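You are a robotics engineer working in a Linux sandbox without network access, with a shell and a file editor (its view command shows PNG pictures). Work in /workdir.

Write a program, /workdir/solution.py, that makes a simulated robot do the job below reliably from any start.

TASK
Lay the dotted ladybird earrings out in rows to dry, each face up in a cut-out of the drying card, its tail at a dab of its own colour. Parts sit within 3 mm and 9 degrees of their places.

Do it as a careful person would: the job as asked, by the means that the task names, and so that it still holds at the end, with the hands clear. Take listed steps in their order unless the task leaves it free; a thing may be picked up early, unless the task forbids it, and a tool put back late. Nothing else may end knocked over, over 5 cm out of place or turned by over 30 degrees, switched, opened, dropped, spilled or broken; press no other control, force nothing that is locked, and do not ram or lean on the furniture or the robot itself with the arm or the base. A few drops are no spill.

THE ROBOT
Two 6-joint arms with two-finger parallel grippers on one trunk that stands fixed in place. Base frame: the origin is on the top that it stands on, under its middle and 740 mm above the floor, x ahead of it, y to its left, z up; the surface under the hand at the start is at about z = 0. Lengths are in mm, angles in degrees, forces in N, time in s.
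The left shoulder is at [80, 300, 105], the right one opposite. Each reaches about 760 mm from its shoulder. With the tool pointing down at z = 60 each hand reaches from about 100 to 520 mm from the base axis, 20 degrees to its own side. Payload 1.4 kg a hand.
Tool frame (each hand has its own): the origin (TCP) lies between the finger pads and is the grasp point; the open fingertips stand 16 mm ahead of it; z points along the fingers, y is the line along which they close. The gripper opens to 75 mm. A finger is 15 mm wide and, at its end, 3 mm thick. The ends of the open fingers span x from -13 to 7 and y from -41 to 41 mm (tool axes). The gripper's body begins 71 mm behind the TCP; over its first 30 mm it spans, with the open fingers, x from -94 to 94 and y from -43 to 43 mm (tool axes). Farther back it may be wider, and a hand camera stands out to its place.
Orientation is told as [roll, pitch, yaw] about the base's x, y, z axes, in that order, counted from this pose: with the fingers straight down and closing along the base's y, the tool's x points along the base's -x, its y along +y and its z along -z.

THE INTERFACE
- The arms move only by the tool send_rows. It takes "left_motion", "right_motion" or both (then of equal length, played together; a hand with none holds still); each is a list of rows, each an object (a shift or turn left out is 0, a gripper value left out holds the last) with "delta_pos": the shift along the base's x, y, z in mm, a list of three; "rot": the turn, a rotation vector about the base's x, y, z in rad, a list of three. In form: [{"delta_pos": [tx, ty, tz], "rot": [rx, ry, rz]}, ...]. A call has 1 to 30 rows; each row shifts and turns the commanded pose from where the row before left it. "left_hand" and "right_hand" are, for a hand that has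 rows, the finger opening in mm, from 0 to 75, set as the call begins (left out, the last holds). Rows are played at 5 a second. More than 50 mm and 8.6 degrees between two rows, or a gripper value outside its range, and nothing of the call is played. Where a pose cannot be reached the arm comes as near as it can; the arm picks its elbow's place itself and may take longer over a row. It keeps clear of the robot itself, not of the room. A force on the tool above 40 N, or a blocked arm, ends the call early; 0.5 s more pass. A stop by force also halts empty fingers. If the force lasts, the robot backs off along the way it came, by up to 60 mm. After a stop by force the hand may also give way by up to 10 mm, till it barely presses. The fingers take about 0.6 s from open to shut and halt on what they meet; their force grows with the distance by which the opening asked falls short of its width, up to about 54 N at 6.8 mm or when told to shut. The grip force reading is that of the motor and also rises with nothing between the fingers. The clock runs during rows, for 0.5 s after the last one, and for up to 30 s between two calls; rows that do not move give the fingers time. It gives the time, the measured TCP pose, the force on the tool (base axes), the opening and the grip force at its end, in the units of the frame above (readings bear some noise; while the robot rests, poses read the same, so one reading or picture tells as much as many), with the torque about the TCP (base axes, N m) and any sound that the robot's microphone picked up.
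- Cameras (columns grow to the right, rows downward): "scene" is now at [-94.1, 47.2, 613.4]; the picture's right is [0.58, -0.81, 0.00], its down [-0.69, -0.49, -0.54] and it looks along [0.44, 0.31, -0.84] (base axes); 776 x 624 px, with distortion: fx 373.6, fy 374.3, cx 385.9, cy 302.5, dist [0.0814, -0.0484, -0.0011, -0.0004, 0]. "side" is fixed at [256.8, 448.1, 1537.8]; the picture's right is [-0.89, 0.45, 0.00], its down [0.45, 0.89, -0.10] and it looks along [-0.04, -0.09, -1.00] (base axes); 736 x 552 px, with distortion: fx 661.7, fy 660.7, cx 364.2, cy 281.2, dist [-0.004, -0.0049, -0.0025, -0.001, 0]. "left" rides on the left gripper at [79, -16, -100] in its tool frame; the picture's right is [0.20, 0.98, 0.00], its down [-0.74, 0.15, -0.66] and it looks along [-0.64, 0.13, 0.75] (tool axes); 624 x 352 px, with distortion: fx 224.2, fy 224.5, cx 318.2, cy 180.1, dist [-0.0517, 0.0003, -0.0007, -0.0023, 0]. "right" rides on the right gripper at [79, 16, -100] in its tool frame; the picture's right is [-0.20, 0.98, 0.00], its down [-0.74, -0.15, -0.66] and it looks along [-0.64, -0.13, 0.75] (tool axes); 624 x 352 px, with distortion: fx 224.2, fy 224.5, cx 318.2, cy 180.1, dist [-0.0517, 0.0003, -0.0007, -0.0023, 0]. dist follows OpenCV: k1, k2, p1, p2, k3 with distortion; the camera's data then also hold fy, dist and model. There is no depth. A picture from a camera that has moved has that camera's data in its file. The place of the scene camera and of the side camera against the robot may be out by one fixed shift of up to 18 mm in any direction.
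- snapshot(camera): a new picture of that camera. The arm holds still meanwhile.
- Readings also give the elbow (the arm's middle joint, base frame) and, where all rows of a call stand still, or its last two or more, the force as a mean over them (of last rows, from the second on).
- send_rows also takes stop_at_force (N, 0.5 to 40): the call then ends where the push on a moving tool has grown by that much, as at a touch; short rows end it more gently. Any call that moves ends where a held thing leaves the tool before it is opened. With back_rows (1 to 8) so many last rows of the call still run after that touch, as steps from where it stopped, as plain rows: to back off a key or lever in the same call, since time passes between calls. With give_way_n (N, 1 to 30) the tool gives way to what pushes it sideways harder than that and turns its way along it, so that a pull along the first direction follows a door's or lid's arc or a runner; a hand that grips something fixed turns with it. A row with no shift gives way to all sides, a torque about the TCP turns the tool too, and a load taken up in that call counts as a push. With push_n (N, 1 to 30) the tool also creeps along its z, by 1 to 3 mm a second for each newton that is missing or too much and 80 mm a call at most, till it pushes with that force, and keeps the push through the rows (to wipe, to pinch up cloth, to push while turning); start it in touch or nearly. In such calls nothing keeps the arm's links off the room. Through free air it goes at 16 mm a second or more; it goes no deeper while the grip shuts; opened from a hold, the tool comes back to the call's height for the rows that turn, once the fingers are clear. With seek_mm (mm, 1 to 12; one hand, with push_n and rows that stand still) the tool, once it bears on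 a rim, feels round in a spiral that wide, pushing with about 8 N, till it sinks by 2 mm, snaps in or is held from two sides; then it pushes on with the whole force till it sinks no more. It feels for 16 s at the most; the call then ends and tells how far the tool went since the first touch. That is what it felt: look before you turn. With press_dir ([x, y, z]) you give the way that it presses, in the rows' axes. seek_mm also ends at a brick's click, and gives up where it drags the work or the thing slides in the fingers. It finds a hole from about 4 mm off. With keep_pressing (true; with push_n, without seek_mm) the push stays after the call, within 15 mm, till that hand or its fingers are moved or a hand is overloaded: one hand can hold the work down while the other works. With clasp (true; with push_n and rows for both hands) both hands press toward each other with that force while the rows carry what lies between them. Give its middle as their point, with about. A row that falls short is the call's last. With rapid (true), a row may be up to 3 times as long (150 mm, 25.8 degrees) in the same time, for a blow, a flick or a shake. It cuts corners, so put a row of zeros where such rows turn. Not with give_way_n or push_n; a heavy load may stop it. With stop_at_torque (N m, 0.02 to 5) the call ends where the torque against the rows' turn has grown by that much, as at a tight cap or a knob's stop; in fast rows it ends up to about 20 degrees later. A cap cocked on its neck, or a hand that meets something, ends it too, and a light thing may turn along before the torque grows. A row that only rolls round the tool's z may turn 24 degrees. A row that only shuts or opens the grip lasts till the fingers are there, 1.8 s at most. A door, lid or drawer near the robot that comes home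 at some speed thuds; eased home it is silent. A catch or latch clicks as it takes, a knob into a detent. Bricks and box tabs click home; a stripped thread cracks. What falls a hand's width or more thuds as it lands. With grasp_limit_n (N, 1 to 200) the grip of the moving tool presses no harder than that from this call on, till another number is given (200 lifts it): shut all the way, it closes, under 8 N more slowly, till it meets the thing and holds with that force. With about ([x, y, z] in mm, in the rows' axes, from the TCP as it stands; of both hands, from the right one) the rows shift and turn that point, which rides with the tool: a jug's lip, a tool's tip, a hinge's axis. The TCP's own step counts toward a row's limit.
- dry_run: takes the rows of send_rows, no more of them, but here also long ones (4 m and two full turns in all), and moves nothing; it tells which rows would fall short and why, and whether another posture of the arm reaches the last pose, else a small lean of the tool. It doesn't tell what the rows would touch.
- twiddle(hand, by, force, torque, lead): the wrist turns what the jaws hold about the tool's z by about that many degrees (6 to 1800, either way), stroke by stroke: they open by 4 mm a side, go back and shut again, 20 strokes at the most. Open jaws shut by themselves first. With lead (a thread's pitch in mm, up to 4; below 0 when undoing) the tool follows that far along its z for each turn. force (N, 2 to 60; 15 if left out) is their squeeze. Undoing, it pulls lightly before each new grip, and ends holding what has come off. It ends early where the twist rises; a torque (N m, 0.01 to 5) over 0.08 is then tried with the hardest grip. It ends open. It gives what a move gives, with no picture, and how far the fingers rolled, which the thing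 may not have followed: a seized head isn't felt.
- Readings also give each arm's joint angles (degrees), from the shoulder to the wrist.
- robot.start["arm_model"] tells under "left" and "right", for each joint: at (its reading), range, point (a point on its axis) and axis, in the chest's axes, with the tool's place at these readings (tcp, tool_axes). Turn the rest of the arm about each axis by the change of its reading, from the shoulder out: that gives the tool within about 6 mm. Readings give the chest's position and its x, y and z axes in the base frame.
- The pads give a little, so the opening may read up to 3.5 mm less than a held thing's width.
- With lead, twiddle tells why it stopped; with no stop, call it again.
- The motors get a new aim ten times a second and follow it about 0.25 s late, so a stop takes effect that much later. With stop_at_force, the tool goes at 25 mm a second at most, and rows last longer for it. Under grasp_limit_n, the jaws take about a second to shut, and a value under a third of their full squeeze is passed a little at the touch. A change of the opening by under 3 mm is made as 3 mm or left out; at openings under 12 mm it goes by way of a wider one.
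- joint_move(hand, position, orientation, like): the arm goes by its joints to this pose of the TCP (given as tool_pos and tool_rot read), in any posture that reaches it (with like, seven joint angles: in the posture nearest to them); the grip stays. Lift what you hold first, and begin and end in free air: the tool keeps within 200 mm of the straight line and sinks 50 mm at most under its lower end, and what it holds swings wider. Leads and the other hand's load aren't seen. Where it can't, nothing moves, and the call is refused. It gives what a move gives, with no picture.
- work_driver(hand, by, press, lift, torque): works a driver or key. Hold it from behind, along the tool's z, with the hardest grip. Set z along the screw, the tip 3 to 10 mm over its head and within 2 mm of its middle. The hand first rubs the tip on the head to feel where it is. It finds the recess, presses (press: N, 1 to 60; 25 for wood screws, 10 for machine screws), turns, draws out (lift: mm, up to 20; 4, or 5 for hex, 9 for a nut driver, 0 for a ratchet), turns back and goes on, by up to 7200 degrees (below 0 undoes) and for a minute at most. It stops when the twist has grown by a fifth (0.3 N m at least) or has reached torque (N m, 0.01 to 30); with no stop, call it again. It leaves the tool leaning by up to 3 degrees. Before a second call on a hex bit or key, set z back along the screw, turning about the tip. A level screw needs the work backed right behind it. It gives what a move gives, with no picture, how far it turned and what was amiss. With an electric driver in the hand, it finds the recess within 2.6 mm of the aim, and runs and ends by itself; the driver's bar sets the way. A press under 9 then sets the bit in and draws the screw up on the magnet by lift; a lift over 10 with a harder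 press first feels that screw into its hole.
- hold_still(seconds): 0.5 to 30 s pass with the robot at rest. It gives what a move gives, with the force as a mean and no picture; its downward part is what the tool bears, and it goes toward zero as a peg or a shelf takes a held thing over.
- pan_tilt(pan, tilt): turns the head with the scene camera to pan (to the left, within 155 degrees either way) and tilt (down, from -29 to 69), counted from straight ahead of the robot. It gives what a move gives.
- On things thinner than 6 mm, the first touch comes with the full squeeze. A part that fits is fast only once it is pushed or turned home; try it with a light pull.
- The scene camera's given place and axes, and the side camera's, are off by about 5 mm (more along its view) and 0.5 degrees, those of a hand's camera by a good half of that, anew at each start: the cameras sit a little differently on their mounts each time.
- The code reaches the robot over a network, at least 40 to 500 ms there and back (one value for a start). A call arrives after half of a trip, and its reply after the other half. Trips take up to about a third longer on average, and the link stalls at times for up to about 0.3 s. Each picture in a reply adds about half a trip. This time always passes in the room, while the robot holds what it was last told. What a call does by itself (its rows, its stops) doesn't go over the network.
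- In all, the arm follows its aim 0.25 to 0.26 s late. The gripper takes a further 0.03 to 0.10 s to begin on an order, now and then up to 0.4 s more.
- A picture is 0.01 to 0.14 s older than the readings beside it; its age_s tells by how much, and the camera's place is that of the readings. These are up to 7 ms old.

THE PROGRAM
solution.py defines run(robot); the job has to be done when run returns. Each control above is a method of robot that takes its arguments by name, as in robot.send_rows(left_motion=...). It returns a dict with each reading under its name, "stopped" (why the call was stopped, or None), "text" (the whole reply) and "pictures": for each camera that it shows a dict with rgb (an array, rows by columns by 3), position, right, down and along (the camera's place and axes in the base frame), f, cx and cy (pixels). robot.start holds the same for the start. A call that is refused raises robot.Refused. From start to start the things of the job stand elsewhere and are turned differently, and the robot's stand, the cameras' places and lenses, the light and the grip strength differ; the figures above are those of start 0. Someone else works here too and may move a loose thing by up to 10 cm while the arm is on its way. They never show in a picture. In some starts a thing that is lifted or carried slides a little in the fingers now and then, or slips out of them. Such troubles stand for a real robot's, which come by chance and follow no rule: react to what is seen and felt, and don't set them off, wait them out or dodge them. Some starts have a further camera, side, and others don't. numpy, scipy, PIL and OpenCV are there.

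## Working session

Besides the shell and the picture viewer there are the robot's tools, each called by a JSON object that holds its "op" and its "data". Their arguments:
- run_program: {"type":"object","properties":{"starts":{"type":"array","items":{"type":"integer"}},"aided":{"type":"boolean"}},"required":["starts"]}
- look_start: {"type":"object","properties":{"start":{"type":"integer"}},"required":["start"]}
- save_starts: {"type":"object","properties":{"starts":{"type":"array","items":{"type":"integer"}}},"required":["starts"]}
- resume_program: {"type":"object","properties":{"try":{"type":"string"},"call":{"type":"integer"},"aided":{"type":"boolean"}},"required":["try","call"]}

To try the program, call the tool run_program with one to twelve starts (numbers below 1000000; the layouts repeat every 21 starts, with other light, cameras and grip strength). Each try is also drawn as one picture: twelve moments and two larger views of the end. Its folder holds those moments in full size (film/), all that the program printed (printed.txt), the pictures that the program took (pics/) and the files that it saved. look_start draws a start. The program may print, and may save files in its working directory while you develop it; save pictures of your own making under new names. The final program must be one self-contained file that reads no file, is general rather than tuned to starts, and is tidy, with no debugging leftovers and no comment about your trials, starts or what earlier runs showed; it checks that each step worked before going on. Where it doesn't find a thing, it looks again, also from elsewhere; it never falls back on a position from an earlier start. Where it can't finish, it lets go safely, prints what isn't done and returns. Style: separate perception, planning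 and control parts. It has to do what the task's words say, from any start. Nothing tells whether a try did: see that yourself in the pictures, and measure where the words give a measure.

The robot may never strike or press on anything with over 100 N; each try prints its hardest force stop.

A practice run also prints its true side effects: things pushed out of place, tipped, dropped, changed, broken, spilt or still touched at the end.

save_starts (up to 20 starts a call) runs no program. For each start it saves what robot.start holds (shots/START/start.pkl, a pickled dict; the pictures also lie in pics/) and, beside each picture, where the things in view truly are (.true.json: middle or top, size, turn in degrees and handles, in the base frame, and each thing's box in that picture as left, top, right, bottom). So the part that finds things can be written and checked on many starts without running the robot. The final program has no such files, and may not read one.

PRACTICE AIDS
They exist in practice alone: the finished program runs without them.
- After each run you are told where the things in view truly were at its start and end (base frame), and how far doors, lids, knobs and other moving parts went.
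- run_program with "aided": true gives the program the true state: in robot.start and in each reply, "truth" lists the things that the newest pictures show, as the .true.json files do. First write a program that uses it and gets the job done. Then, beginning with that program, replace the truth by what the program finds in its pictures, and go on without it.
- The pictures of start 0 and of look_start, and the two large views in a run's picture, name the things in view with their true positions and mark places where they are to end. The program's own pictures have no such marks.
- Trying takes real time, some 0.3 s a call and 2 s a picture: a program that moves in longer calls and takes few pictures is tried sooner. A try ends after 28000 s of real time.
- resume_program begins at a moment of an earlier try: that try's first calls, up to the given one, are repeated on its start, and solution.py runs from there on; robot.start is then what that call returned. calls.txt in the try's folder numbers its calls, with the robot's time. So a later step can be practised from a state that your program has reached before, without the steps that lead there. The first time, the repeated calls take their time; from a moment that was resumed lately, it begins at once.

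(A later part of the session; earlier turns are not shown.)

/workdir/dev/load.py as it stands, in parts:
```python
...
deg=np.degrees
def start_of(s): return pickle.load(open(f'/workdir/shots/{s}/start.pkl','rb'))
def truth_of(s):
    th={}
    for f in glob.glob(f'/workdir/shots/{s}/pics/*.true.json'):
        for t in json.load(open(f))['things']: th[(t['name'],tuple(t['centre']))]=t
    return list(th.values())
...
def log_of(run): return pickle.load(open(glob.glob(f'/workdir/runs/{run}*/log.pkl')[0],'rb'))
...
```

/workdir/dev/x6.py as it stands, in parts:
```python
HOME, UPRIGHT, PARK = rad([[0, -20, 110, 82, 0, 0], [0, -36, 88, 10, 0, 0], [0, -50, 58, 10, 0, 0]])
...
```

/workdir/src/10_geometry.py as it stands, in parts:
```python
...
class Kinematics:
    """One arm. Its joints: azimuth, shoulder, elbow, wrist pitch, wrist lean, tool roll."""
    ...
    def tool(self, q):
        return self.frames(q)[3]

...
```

```bash
cd /workdir; cat dev/load.py dev/build.sh dev/x_common.py dev/x4.py dev/x6.py dev/r1.py; ls runs; ls runs/014_start10 runs/014_start10/*
```

```text
import glob,pickle,json,sys,time
for f in sorted(glob.glob('/workdir/src/[0-8]*.py')): exec(compile(open(f).read(),f,'exec'))
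np.set_printoptions(suppress=True,linewidth=190,precision=2)
deg=np.degrees
def start_of(s): return pickle.load(open(f'/workdir/shots/{s}/start.pkl','rb'))
def truth_of(s):
    th={}
    for f in glob.glob(f'/workdir/shots/{s}/pics/*.true.json'):
        for t in json.load(open(f))['things']: th[(t['name'],tuple(t['centre']))]=t
    return list(th.values())
def save(im,name='a'): cv2.imwrite(f'/workdir/dev/{name}.png',np.clip(im,0,255).astype(np.uint8)[:,:,::-1])
def grid(ims,n):
    ims=list(ims)
    while len(ims)%n: ims.append(ims[0]*0)
    return np.vstack([np.hstack(ims[i:i+n]) for i in range(0,len(ims),n)])
def draw_fit(p,seen,size=200,txt='',mm=32):
    c=apply(seen,np.array([[9,0,3.]]));at=p.pixels(c)[0];r=mm*p.focal[0]/c[0,2];k=size/(2*r)
    M=np.array([[k,0,size/2-k*at[0]],[0,k,size/2-k*at[1]]]);im=np.ascontiguousarray(np.clip(cv2.warpAffine(p.rgb,M,(size,size),flags=cv2.INTER_CUBIC),0,255).astype(np.uint8))
    for P,col in((DOTS,(0,255,255)),(HOOK,(0,80,255)),(HEAD[None],(255,0,255))):
        for u in p.pixels(apply(seen,P))*k+M[:,2]:cv2.circle(im,tuple(int(v) for v in u*16),16,col,-1,cv2.LINE_AA,4)
    for i,t in enumerate(txt.split('\n')):cv2.putText(im,t,(2,11+12*i),0,.38,(255,255,0))
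    return im
def log_of(run): return pickle.load(open(glob.glob(f'/workdir/runs/{run}*/log.pkl')[0],'rb'))
def pic_of(l):
    p=Picture.__new__(Picture);p.rgb=l[3].astype('f');p.focal,p.centre,p.dist,p.read_pose,p.pose=l[4:9];p.tool,p.mount,p.opening,p.tag=l[9],l[10],l[11],l[2];return p
#!/bin/bash
# usage: build.sh [extra files]  -> solution.py
cd /workdir; cat src/[0-8]*.py "$@" > solution.py; python3 -m py_compile solution.py && wc -l solution.py


import pickle, time
LOG = []
np.set_printoptions(suppress=True, linewidth=190, precision=2)
deg = np.degrees
PATTERN = np.array([0,0,1,1,2,2,3,3,2,2,3,3,0,0,1,1])

def jline(arm, q):
    a = arm.links; T = arm.kinematics.tool(np.array([a, q])); s = pose_step(inverse(T[0]) @ T[1])
    n = int(max(np.linalg.norm(s[:3]) / 35, np.linalg.norm(s[3:]) / rad(6), abs(q - a).max() / rad(6))) + 1
    return np.linspace(a, q, n + 1)[1:]

def goto(arm, T, opening=None):
    arm.follow(jline(arm, arm.model.solve(T)), opening)

def snap(arm, tag):
    p = arm.look(); LOG.append(("snap", arm.hand, tag, p.rgb.astype(np.uint8), p.focal, p.centre, p.dist, p.read_pose, p.pose, arm.tool, arm.model.mount, arm.opening, arm.read, arm.command)); return p

def truth(robot, cam="scene"):
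    return robot.snapshot(camera=cam)["truth"]

def grip_of(turn, pitch, height, roll=0.0, along=0.0):
    R = axis_turn(2, turn) @ axis_turn(0, roll) @ axis_turn(1, pitch) @ TOOL_DOWN
    low = 6.2 * abs(np.sin(pitch)) + 10 * abs(np.sin(roll))
    return pose(R, np.array([along, 0, height + low]) - R @ TIP)

def calibrate(robot, arm, card, n=10, seed=0):
    rng = np.random.default_rng(seed); cal = Calibration(card); pics = []
    d = card[:2, 3] - arm.kinematics.base[:2]; az = np.arctan2(d[1], d[0]); P = []
    while len(P) < n:
        yaw = az + rad(rng.uniform(-85, 85)); at = card[:2, 3] + rng.uniform(-50, 50, 2) - 20 * d / np.linalg.norm(d)
        T = pose(axis_turn(2, yaw) @ Rotation.from_rotvec(np.r_[rad(rng.uniform(-20, 20, 2)), 0]).as_matrix() @ TOOL_DOWN, np.r_[at, rng.uniform(70, 130)])
        q = arm.model.solve(T)
        if arm.kinematics.slack(q) > rad(8): P.append((q[5], T))
    for _, T in sorted(P, key=lambda e: e[0]):
        goto(arm, T); p = snap(arm, "cal"); pics.append(p)
        c = card if len(cal.views) >= 3 else search_card(p, np.array([130, 126, 115.]), card[:2, 3], np.array([45, 45]), yaw_of(card) + rad(np.arange(-8, 9, 2)))
        f = settle_card(p, inverse(p.pose) @ c, PATTERN, arm.hidden(3))
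        if f and f.share > .6 and f.count > 150:
            cal.add(arm.model, arm.read, arm.command, f.seen)
            if len(cal.views) >= 3: r = cal.fit(); card = cal.card
    cal.fingertips[arm.model] = find_fingertips(pics, arm.model.mount, arm.opening)
    print("tips", apply(arm.model.mount, cal.fingertips[arm.model][None]) - TIP)
    print("cal", cal.fit(), cal.places, (arm.model.numbers - ArmModel.USUAL) / ArmModel.SPREAD)
    LOG.append(("cal", arm.hand, arm.model.numbers, cal.places))
    return cal

def card_now(arm, p, card):
    f = fit_card(p, inverse(p.pose) @ card, arm.hidden(2), (8, 6, 4, 2.5, 2))
    return f
N = np.array([130, 126, 115.])
K = np.array([1, 1, 1, 57.3, 57.3, 57.3])

def pick(arm, ear, G, touch=True):
    z = ear[2, 3]
    goto(arm, raised(ear @ G, 40), 30)
    p = snap(arm, "pre"); f = fit_lying(p, ear, N, arm.hidden(), 8); ear = p.pose @ f.seen
    arm.follow(arm.line(raised(ear @ G, 4)))
    arm.settle(inverse(G), lambda: raised(ear, 4 if touch else 0), np.r_[1.5, 1.5, 2.5 if touch else .5, rad([2, 2, 2.5])])
    if touch: arm.touch_down(ear @ G)
    m = arm.miss(arm.links, inverse(G), ear)
    if touch: ear = raised(ear, m[2])
    p = snap(arm, "down"); f = fit_lying(p, ear, N, arm.hidden(), 4, rad([-4, 0, 4])); before = arm.model.mount @ f.seen
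    arm.set_fingers(0); m2 = arm.miss(arm.links, inverse(G), ear)
    arm.follow(arm.line(raised(arm.tool, 40))); p = snap(arm, "up")
    guess = before @ pose(place=(0, -(inverse(before))[1, 3] * 0, 0)); guess[1, 3] = 0
    seen = inverse(arm.model.mount) @ guess
    f = EarringView(p, seen, N, arm.hidden(.3)).refine(seen, (3, 1, 0, 0, 0, rad(8)))
    held = arm.model.mount @ f.seen
    print("pick", m[:3], m2[:3], arm.opening, pose_step(G @ before) * K, pose_step(G @ held) * K, "%.2f %.2f" % (f.dots, f.hook))
    return held

def drop(robot, arm, held, card, slot, off, height):
    S = pose(place=SLOT_TAILS[slot] + (12, 0, 0)); O = flat_pose(off[0], off[1], rad(off[2]), height); box = [card]
    goto(arm, raised(card @ S @ O @ inverse(held), 25))
    def find():
        p = snap(arm, "at"); box[0] = p.pose @ card_now(arm, p, box[0]).seen; return box[0] @ S @ O
    g = find(); arm.follow(arm.line(raised(g @ inverse(held), 1.5), 8))
    n = len(LOG); ok = arm.settle(held, find, np.r_[.4, .4, 1.1, rad([2.5, 2.5, 1.0])], 12)
    m = arm.miss(arm.links, held, box[0] @ S)
    arm.set_fingers(26); snap(arm, "open")
    arm.follow(arm.line(raised(arm.tool, 35))); p = snap(arm, "left"); c = p.pose @ card_now(arm, p, box[0]).seen
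    f = fit_lying(p, raised(c @ S, -2), N, arm.hidden(), 5, rad(np.arange(-15, 16, 5))); e = p.pose @ f.seen
    tt = truth(robot, "right"); tc = [t for t in tt if "card" in t["name"]][0]
    C = flat_pose(*tc["centre"][:2], rad(tc["yaw"] + 90), 10); w = (C @ S @ pose(place=(11, 0, 0)))[:2, 3]
    t = min((t for t in tt if "lady" in t["name"]), key=lambda t: np.linalg.norm(t["centre"][:2] - w))
    print("  drop", ok, sum(l[0] == "fine" for l in LOG[n:]), m * K, "->", (pose_step(inverse(c @ S) @ e) * K)[[0, 1, 5]], "true", t["centre"][:2] - w, t["centre"][2], t["yaw"] + 90, t["tilt"], t["foot_top_z"], tc["centre"])
    return e, c

def work(robot):
    arm = Arm(robot, "right")
    c = [t for t in robot.start["truth"] if "card" in t["name"]][0]
    tcard = flat_pose(*c["centre"][:2], rad(c["yaw"] + 90), CARD_TOP)
    goto(arm, pose(TOOL_DOWN, (330, -230, 130)))
    cal = calibrate(robot, arm, tcard)
    card = cal.card; W = card @ inverse(tcard)
    E = lambda x, y, yaw: W @ flat_pose(x, y, rad(yaw + 90)) @ pose(place=(-11, 0, 0))
    G = grip_of(0, 0, 0)
    for ear, slot, offs in ((E(258, -254, -127), 12, [(0, 0, 0), (0, 1.5, 0), (0, -2.2, 0), (0, 3, 0), (1.5, 0, 0), (2.5, 0, 0), (-1.5, 0, 0), (-2.5, 0, 0), (0, 0, 5), (0, 0, -8), (0, 0, 0)]),
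                            (E(347, -317, -6), 5, [(0, 0, 0)]), (E(402, -337, -106), 11, [(0, 0, 0)]), (E(412, -201, -8), 6, [(0, 0, 0)])):
        for off in offs:
            held = pick(arm, ear, G)
            ear, card = drop(robot, arm, held, card, slot, off, 2.0)
    rng = np.random.default_rng(0); arm.set_fingers(75); P = []
    while len(P) < 30:
        yaw = rad(rng.uniform(-40, 150)); at = apply(card, np.array([[-10, -45, 0.]]))[0, :2] + rng.uniform(-25, 25, 2) + 45 * np.array([np.cos(yaw), np.sin(yaw)])
        T = pose(axis_turn(2, yaw) @ Rotation.from_rotvec(np.r_[rad(rng.uniform(-15, 15, 2)), 0]).as_matrix() @ TOOL_DOWN, np.r_[at, rng.uniform(52, 62)])
        q = arm.model.solve(T)
        if arm.kinematics.slack(q) > rad(8): P.append((q[5], T))
    for _, T in sorted(P, key=lambda e: e[0]): goto(arm, T); snap(arm, "round")

def run(robot):
    try:
        work(robot)
    finally:
        pickle.dump(LOG, open("log.pkl", "wb"))
HOME, UPRIGHT, PARK = rad([[0, -20, 110, 82, 0, 0], [0, -36, 88, 10, 0, 0], [0, -50, 58, 10, 0, 0]])
def scene(robot, arms, tag):
    r = robot.snapshot(camera="scene")
    LOG.append(("scene", tag, r["pictures"]["scene"], r.get("truth"), [a.links for a in arms], [a.opening for a in arms]))

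def work(robot):
    arms = [Arm(robot, h) for h in ("left", "right")]
    LOG.append(("start", robot.start, [a.links for a in arms]))
    for a in arms:
        a.follow(jline(a, np.r_[a.links[0], HOME[1:]]), 30); a.follow(jline(a, HOME)); a.follow(jline(a, UPRIGHT)); a.swing(PARK)
    for pan, tilt in ((50, 58), (0, 60), (-50, 58)):
        robot.pan_tilt(pan=pan, tilt=tilt); scene(robot, arms, "fold")
    for a in arms:
        a.swing(UPRIGHT); a.follow(jline(a, HOME))

def run(robot):
    try:
        work(robot)
    finally:
        pickle.dump(LOG, open("log.pkl", "wb"))
exec(open('/workdir/dev/load.py').read())
ims=[]
def survey_of(s):
    L=log_of(f'013_start{s}');st=L[0][1];ks=[Kinematics(st,h) for h in('left','right')]
    S=[(st['pictures']['scene'],L[0][2],st['truth'])]+[(l[2],l[4],l[3]) for l in L if l[0]=='scene' and l[1]!='shape']
    P=[];T={}
    for d,qs,t in S:
        p=Picture(d);p.caps=[MAST]+[c for k,q in zip(ks,qs) for c in arm_capsules(k,q)];p.hidden=robot_cover(p.pose,p.caps,[k.base for k in ks]);P.append(p)
        for e in t:T[(e['name'],tuple(e['centre']))]=e
    for l in L:
        if l[0]=='hand':
            for e in l[3]:T[(e['name'],tuple(e['centre']))]=e
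    return st,ks,P,list(T.values())
if __name__=='__main__':
  for s in [int(a) for a in sys.argv[1:]]:
    st,ks,P,T=survey_of(s);t0=time.time()
    n=table_colour(P)
    for p in P:p.neutral=n
    c=search_card(P,(280,0),(220,600),rad(np.arange(0,360,5)));t1=time.time()
    fits=[(settle_card(p,inverse(p.pose)@c,np.full(16,-1)),p) for p in P[:3]];f,p=max([x for x in fits if x[0]],key=lambda x:x[0].count)
    card=p.pose@f.seen;dz=CARD_TOP-card[2,3];card=levelled(card,CARD_TOP)
    for p in P:p.pose=raised(p.pose,dz)
    t2=time.time();top=TopView(P,TABLE_MIDDLE,TABLE_HALF,2.5,3.0);t3=time.time()
    allsp=find_spots(top);sp=[x for x in allsp if lies_on_table(top,x[0])];t4=time.time()
    room=Room(top,P[2].pose[:3,3],card,[x[0] for x in sp]);t5=time.time()
    tc=[t for t in T if 'card' in t['name']][0];W=card@inverse(flat_pose(*tc['centre'][:2],yaw_of(card),CARD_TOP))
    E=[(apply(W@flat_pose(*t['centre'][:2],rad(t['yaw']+90)),np.array([[-11,0,0.]]))[0],COLOURS.index(t['name'].split()[0])) for t in T if 'lady' in t['name']]
    got=[min(sp,key=lambda x:np.linalg.norm(x[0][:2]-e[:2])) for e,_ in E];d=np.array([np.linalg.norm(g[0][:2]-e[:2]) for g,(e,_) in zip(got,E)])
    fal=[(x[0][:2].astype(int).tolist(),int(x[1]),round(float(x[2]),2)) for x in sp if min(np.linalg.norm(x[0][:2]-e[:2]) for e,_ in E)>15 and not room.taken[top.cells(x[0])]]
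    print(s,len(E),'dz %.0f'%dz,'walls',room.walls,'missed',[(e[:2].round().tolist(),c,bool(top.valid[top.cells(e)])) for (e,c),x in zip(E,d) if x>15],'err %.1f'%d[d<15].max(initial=0),'wrongcol',sum(g[1]!=c for g,(e,c),x in zip(got,E,d) if x<15),'minstr',[round(float(min((g[2] for g,x in zip(got,d) if x<15 and g[1]==k),default=0)),2) for k in range(4)],'false',fal,np.diff([t0,t1,t2,t3,t4,t5]).round(1))
    im=(top.rgb*128*top.valid[...,None]).clip(0,255).astype(np.uint8);im[room.taken]=im[room.taken]*(1,.6,.6)
    for x in allsp:r,cc=top.cells(x[0]);cv2.circle(im,(int(cc),int(r)),9,(0,255,255) if any(x is y for y in sp) else (0,0,255),1)
    ims.append(im.transpose(1,0,2)[::-1,::-1])
  save(grid(ims,2))
003_start15
004_start15
005_start15
006_start15
007_start15
008_start15
009_start15
010_start15
011_start15
012_start15
013_start0
013_start1
013_start12
013_start14
013_start15
013_start17
013_start18
013_start19
013_start20
013_start6
013_start7
013_start9
014_start10
runs/014_start10/calls.txt
runs/014_start10/film.png
runs/014_start10/log.pkl
runs/014_start10/printed.txt
runs/014_start10/solution.py

runs/014_start10:
calls.txt
film
film.png
log.pkl
pics
printed.txt
solution.py

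runs/014_start10/film:
00_0s.png
01_10s.png
02_16s.png
03_16s.png
04_21s.png
05_24s.png
06_26s.png
07_28s.png
08_35s.png
09_35s.png
10_42s.png
11_42s.png

runs/014_start10/pics:
000_left.json
000_left.png
000_right.json
000_right.png
000_scene.json
000_scene.png
000_side.json
000_side.png
013_scene.json
013_scene.png
015_scene.json
015_scene.png
017_scene.json
017_scene.png
```

View /workdir/start0/pics/000_scene.png

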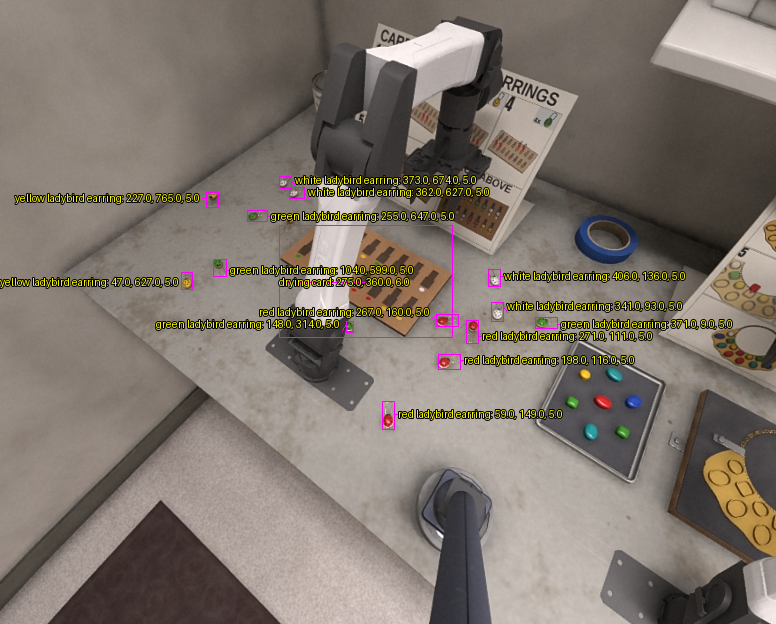

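```bash
cd /workdir; df -h . | tail -1; du -sh runs; cat runs/014_start10/calls.txt | cut -c1-160 | head -30; python3 - <<'E'
exec(open('/workdir/dev/load.py').read())
for s in range(21):
    T=truth_of(s);c=[t for t in T if 'card' in t['name']]
    E=[t for t in T if 'lady' in t['name']]
    print(s,len(E),c[0]['centre'] if c else None,c[0]['yaw'] if c else None,sorted(set(t['centre'][2] for t in E)),set(t['name'] for t in T if 'lady' not in t['name']), 'side' in start_of(s)['pictures'])
st=start_of(0);k=Kinematics(st,'left');print(k.base,deg(k.low),deg(k.high));print(k.tool(HOME),k.tool(UPRIGHT),k.tool(PARK))
L=log_of('014');print([l[3] for l in L if l[0]=='move'][0])
E
```

```text
/dev/vda        252G  2.7G   79G   4% /
896M	runs
1 3.1 s send_rows
2 4.8 s send_rows
3 10.2 s send_rows
4 11.5 s joint_move
5 13.9 s send_rows
6 15.6 s send_rows
7 21.1 s send_rows
8 22.4 s joint_move
9 23.7 s pan_tilt
10 23.9 s snapshot
11 25.7 s pan_tilt
12 25.9 s snapshot
13 27.8 s pan_tilt
14 27.9 s snapshot
15 29.3 s joint_move
16 34.8 s send_rows
17 36.0 s joint_move
18 41.5 s send_rows
0 15 [275.0, 360.0, 6.0] -90.0 [5.0] {'drying card'} True
1 15 [263.0, 59.0, 6.0] -92.0 [5.0] {'drying card'} True
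2 15 [276.0, 6.0, 6.0] -87.0 [5.0] {'drying card'} True
3 15 [275.0, 160.0, 6.0] -90.0 [5.0] {'drying card'} True
4 15 [242.0, 78.0, 6.0] 2.0 [5.0] {'drying card'} True
5 15 [244.0, 61.0, 6.0] -93.0 [5.0] {'drying card'} True
6 15 [245.0, 2.0, 6.0] 12.0 [5.0] {'drying card'} True
7 15 [261.0, 342.0, 6.0] -90.0 [5.0] {'drying card'} True
8 15 [251.0, -1.0, 6.0] 172.0 [5.0] {'drying card'} True
9 15 [223.0, 306.0, 6.0] -93.0 [5.0] {'drying card'} True
10 15 [225.0, 410.0, 6.0] -90.0 [5.0] {'drying card'} True
11 15 [275.0, 160.0, 6.0] -90.0 [5.0] {'drying card'} True
12 15 [234.0, 198.0, 6.0] -90.0 [5.0] {'drying card'} True
13 15 [247.0, 361.0, 6.0] -89.0 [5.0] {'drying card'} True
14 15 [270.0, 351.0, 6.0] -90.0 [5.0] {'drying card'} True
15 15 [261.0, -48.0, 6.0] -90.0 [5.0] {'drying card'} True
16 15 [297.0, -28.0, 6.0] -91.0 [5.0] {'drying card'} True
17 15 [215.0, 235.0, 6.0] 86.0 [5.0] {'drying card'} True
18 15 [332.0, -28.0, 6.0] -87.0 [5.0] {'drying card'} True
19 15 [241.0, -42.0, 6.0] -101.0 [5.0] {'drying card'} True
20 15 [239.0, -47.0, 6.0] 137.0 [5.0] {'drying card'} True
[ 60. 300. 105.] [-173.  -88.    2.  -88.  -88. -118.] [148. 118. 175.  88.  88. 118.]
[[ -0.99   0.     0.14 224.27]
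 [  0.     1.     0.   300.  ]
 [ -0.14   0.    -0.99 169.05]
 [  0.     0.     0.     1.  ]] [[  0.47   0.     0.88 313.83]
 [  0.     1.     0.   300.  ]
 [ -0.88   0.     0.47 590.35]
 [  0.     0.     0.     1.  ]] [[  0.95   0.     0.31 -31.2 ]
 [  0.     1.     0.   300.  ]
 [ -0.31   0.     0.95 740.42]
 [  0.     0.     0.     1.  ]]
{'stopped': None, 'text': "t: 3.1\nleft_tool_pos: [220.7, 298.1, 170.6]\nleft_tool_rot: [0.1, -8.3, -0.7]\nleft_ft_force: [-1.6, -0.8, -1.2]\nleft_ft_torque: [-0.02, 0.07, 0.03]\nleft_opening: 30.5\nleft_finger_force: 0.1\nleft_joint angles: [0.7, -21.0, 0.0, 110.3, 82.4, 90.1, 0.0]\nleft_elbow: [-15.0, 301.2, 351.2]\nright_tool_pos: [305.9, -295.7, 126.9]\nright_tool_rot: [0.6, 0.2, 0.9]\nright_ft_force: [-0.3, 0.6, 0.3]\nright_ft_torque: [0.01, 0.0, -0.01]\nright_opening: 75.0\nright_finger_force: 0.0\nright_joint angles: [0.6, 4.0, 0.0, 100.0, 76.1, 89.4, -0.3]\nright_elbow: [98.0, -300.0, 368.0]\nleft joints allow a turn about the tool's z of: [130.0, -130.0]\nchest position: [0.1, 0.0, 104.9]\nchest axes: [[1.0, 0.0, 0.0], [0.0, 1.0, 0.0], [0.0, 0.0, 1.0]]\nhead pan, tilt: [35.4, 60.6]", 't': 3.1, 'left_tool_pos': [220.7, 298.1, 170.6], 'left_tool_rot': [0.1, -8.3, -0.7], 'left_ft_force': [-1.6, -0.8, -1.2], 'left_ft_torque': [-0.02, 0.07, 0.03], 'left_opening': 30.5, 'left_finger_force': 0.1, 'left_joint angles': [0.7, -21.0, 0.0, 110.3, 82.4, 90.1, 0.0], 'left_elbow': [-15.0, 301.2, 351.2], 'right_tool_pos': [305.9, -295.7, 126.9], 'right_tool_rot': [0.6, 0.2, 0.9], 'right_ft_force': [-0.3, 0.6, 0.3], 'right_ft_torque': [0.01, 0.0, -0.01], 'right_opening': 75.0, 'right_finger_force': 0.0, 'right_joint angles': [0.6, 4.0, 0.0, 100.0, 76.1, 89.4, -0.3], 'right_elbow': [98.0, -300.0, 368.0], "left joints allow a turn about the tool's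 z of": [130.0, -130.0], 'chest position': [0.1, 0.0, 104.9], 'chest axes': [[1.0, 0.0, 0.0], [0.0, 1.0, 0.0], [0.0, 0.0, 1.0]], 'head pan, tilt': [35.4, 60.6], 'truth': [{'name': 'drying card', 'centre': [225.0, 410.0, 6.0], 'size': [310.0, 170.0, 11.0], 'yaw': -90.0, 'tilt': 0, 'foot_top_z': [0.0, 11.0]}, {'name': 'red ladybird earring', 'centre': [254.0, 199.0, 5.0], 'size': [18.0, 44.0, 10.0], 'yaw': -130.0, 'tilt': 0, 'foot_top_z': [0.0, 10.0]}, {'name': 'red ladybird earring', 'centre': [74.0, 87.0, 5.0], 'size': [18.0, 44.0, 10.0], 'yaw': 156.0, 'tilt': 0, 'foot_top_z': [0.0, 10.0]}, {'name': 'yellow ladybird earring', 'centre': [215.0, 756.0, 5.0], 'size': [18.0, 44.0, 10.0], 'yaw': -22.0, 'tilt': 0, 'foot_top_z': [0.0, 10.0]}, {'name': 'yellow ladybird earring', 'centre': [88.0, 620.0, 5.0], 'size': [18.0, 44.0, 10.0], 'yaw': -106.0, 'tilt': 0, 'foot_top_z': [0.0, 10.0]}, {'name': 'green ladybird earring', 'centre': [129.0, 173.0, 5.0], 'size': [18.0, 44.0, 10.0], 'yaw': -162.0, 'tilt': 0, 'foot_top_z': [0.0, 10.0]}, {'name': 'green ladybird earring', 'centre': [283.0, 682.0, 5.0], 'size': [18.0, 44.0, 10.0], 'yaw': -124.0, 'tilt': 0, 'foot_top_z': [0.0, 10.0]}, {'name': 'white ladybird earring', 'centre': [361.0, 294.0, 5.0], 'size': [18.0, 44.0, 10.0], 'yaw': 4.0, 'tilt': 0, 'foot_top_z': [0.0, 10.0]}, {'name': 'white ladybird earring', 'centre': [389.0, 656.0, 5.0], 'size': [18.0, 44.0, 10.0], 'yaw': -158.0, 'tilt': 0, 'foot_top_z': [0.0, 10.0]}, {'name': 'green ladybird earring', 'centre': [356.0, 84.0, 5.0], 'size': [18.0, 44.0, 10.0], 'yaw': -71.0, 'tilt': 0, 'foot_top_z': [0.0, 10.0]}, {'name': 'green ladybird earring', 'centre': [15.0, 446.0, 5.0], 'size': [18.0, 44.0, 10.0], 'yaw': 113.0, 'tilt': 0, 'foot_top_z': [0.0, 10.0]}, {'name': 'white ladybird earring',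 'centre': [176.0, 188.0, 5.0], 'size': [18.0, 44.0, 10.0], 'yaw': -12.0, 'tilt': 0, 'foot_top_z': [0.0, 10.0]}, {'name': 'white ladybird earring', 'centre': [281.0, 610.0, 5.0], 'size': [18.0, 44.0, 10.0], 'yaw': -58.0, 'tilt': 0, 'foot_top_z': [0.0, 10.0]}, {'name': 'red ladybird earring', 'centre': [227.0, 103.0, 5.0], 'size': [18.0, 44.0, 10.0], 'yaw': 63.0, 'tilt': 0, 'foot_top_z': [0.0, 10.0]}, {'name': 'red ladybird earring', 'centre': [326.0, 144.0, 5.0], 'size': [18.0, 44.0, 10.0], 'yaw': 166.0, 'tilt': 0, 'foot_top_z': [0.0, 10.0]}, {'name': 'yellow ladybird earring', 'centre': [357.0, 544.0, 5.0], 'size': [18.0, 44.0, 10.0], 'yaw': 21.0, 'tilt': 0, 'foot_top_z': [0.0, 10.0]}], 'pictures': {}}
```

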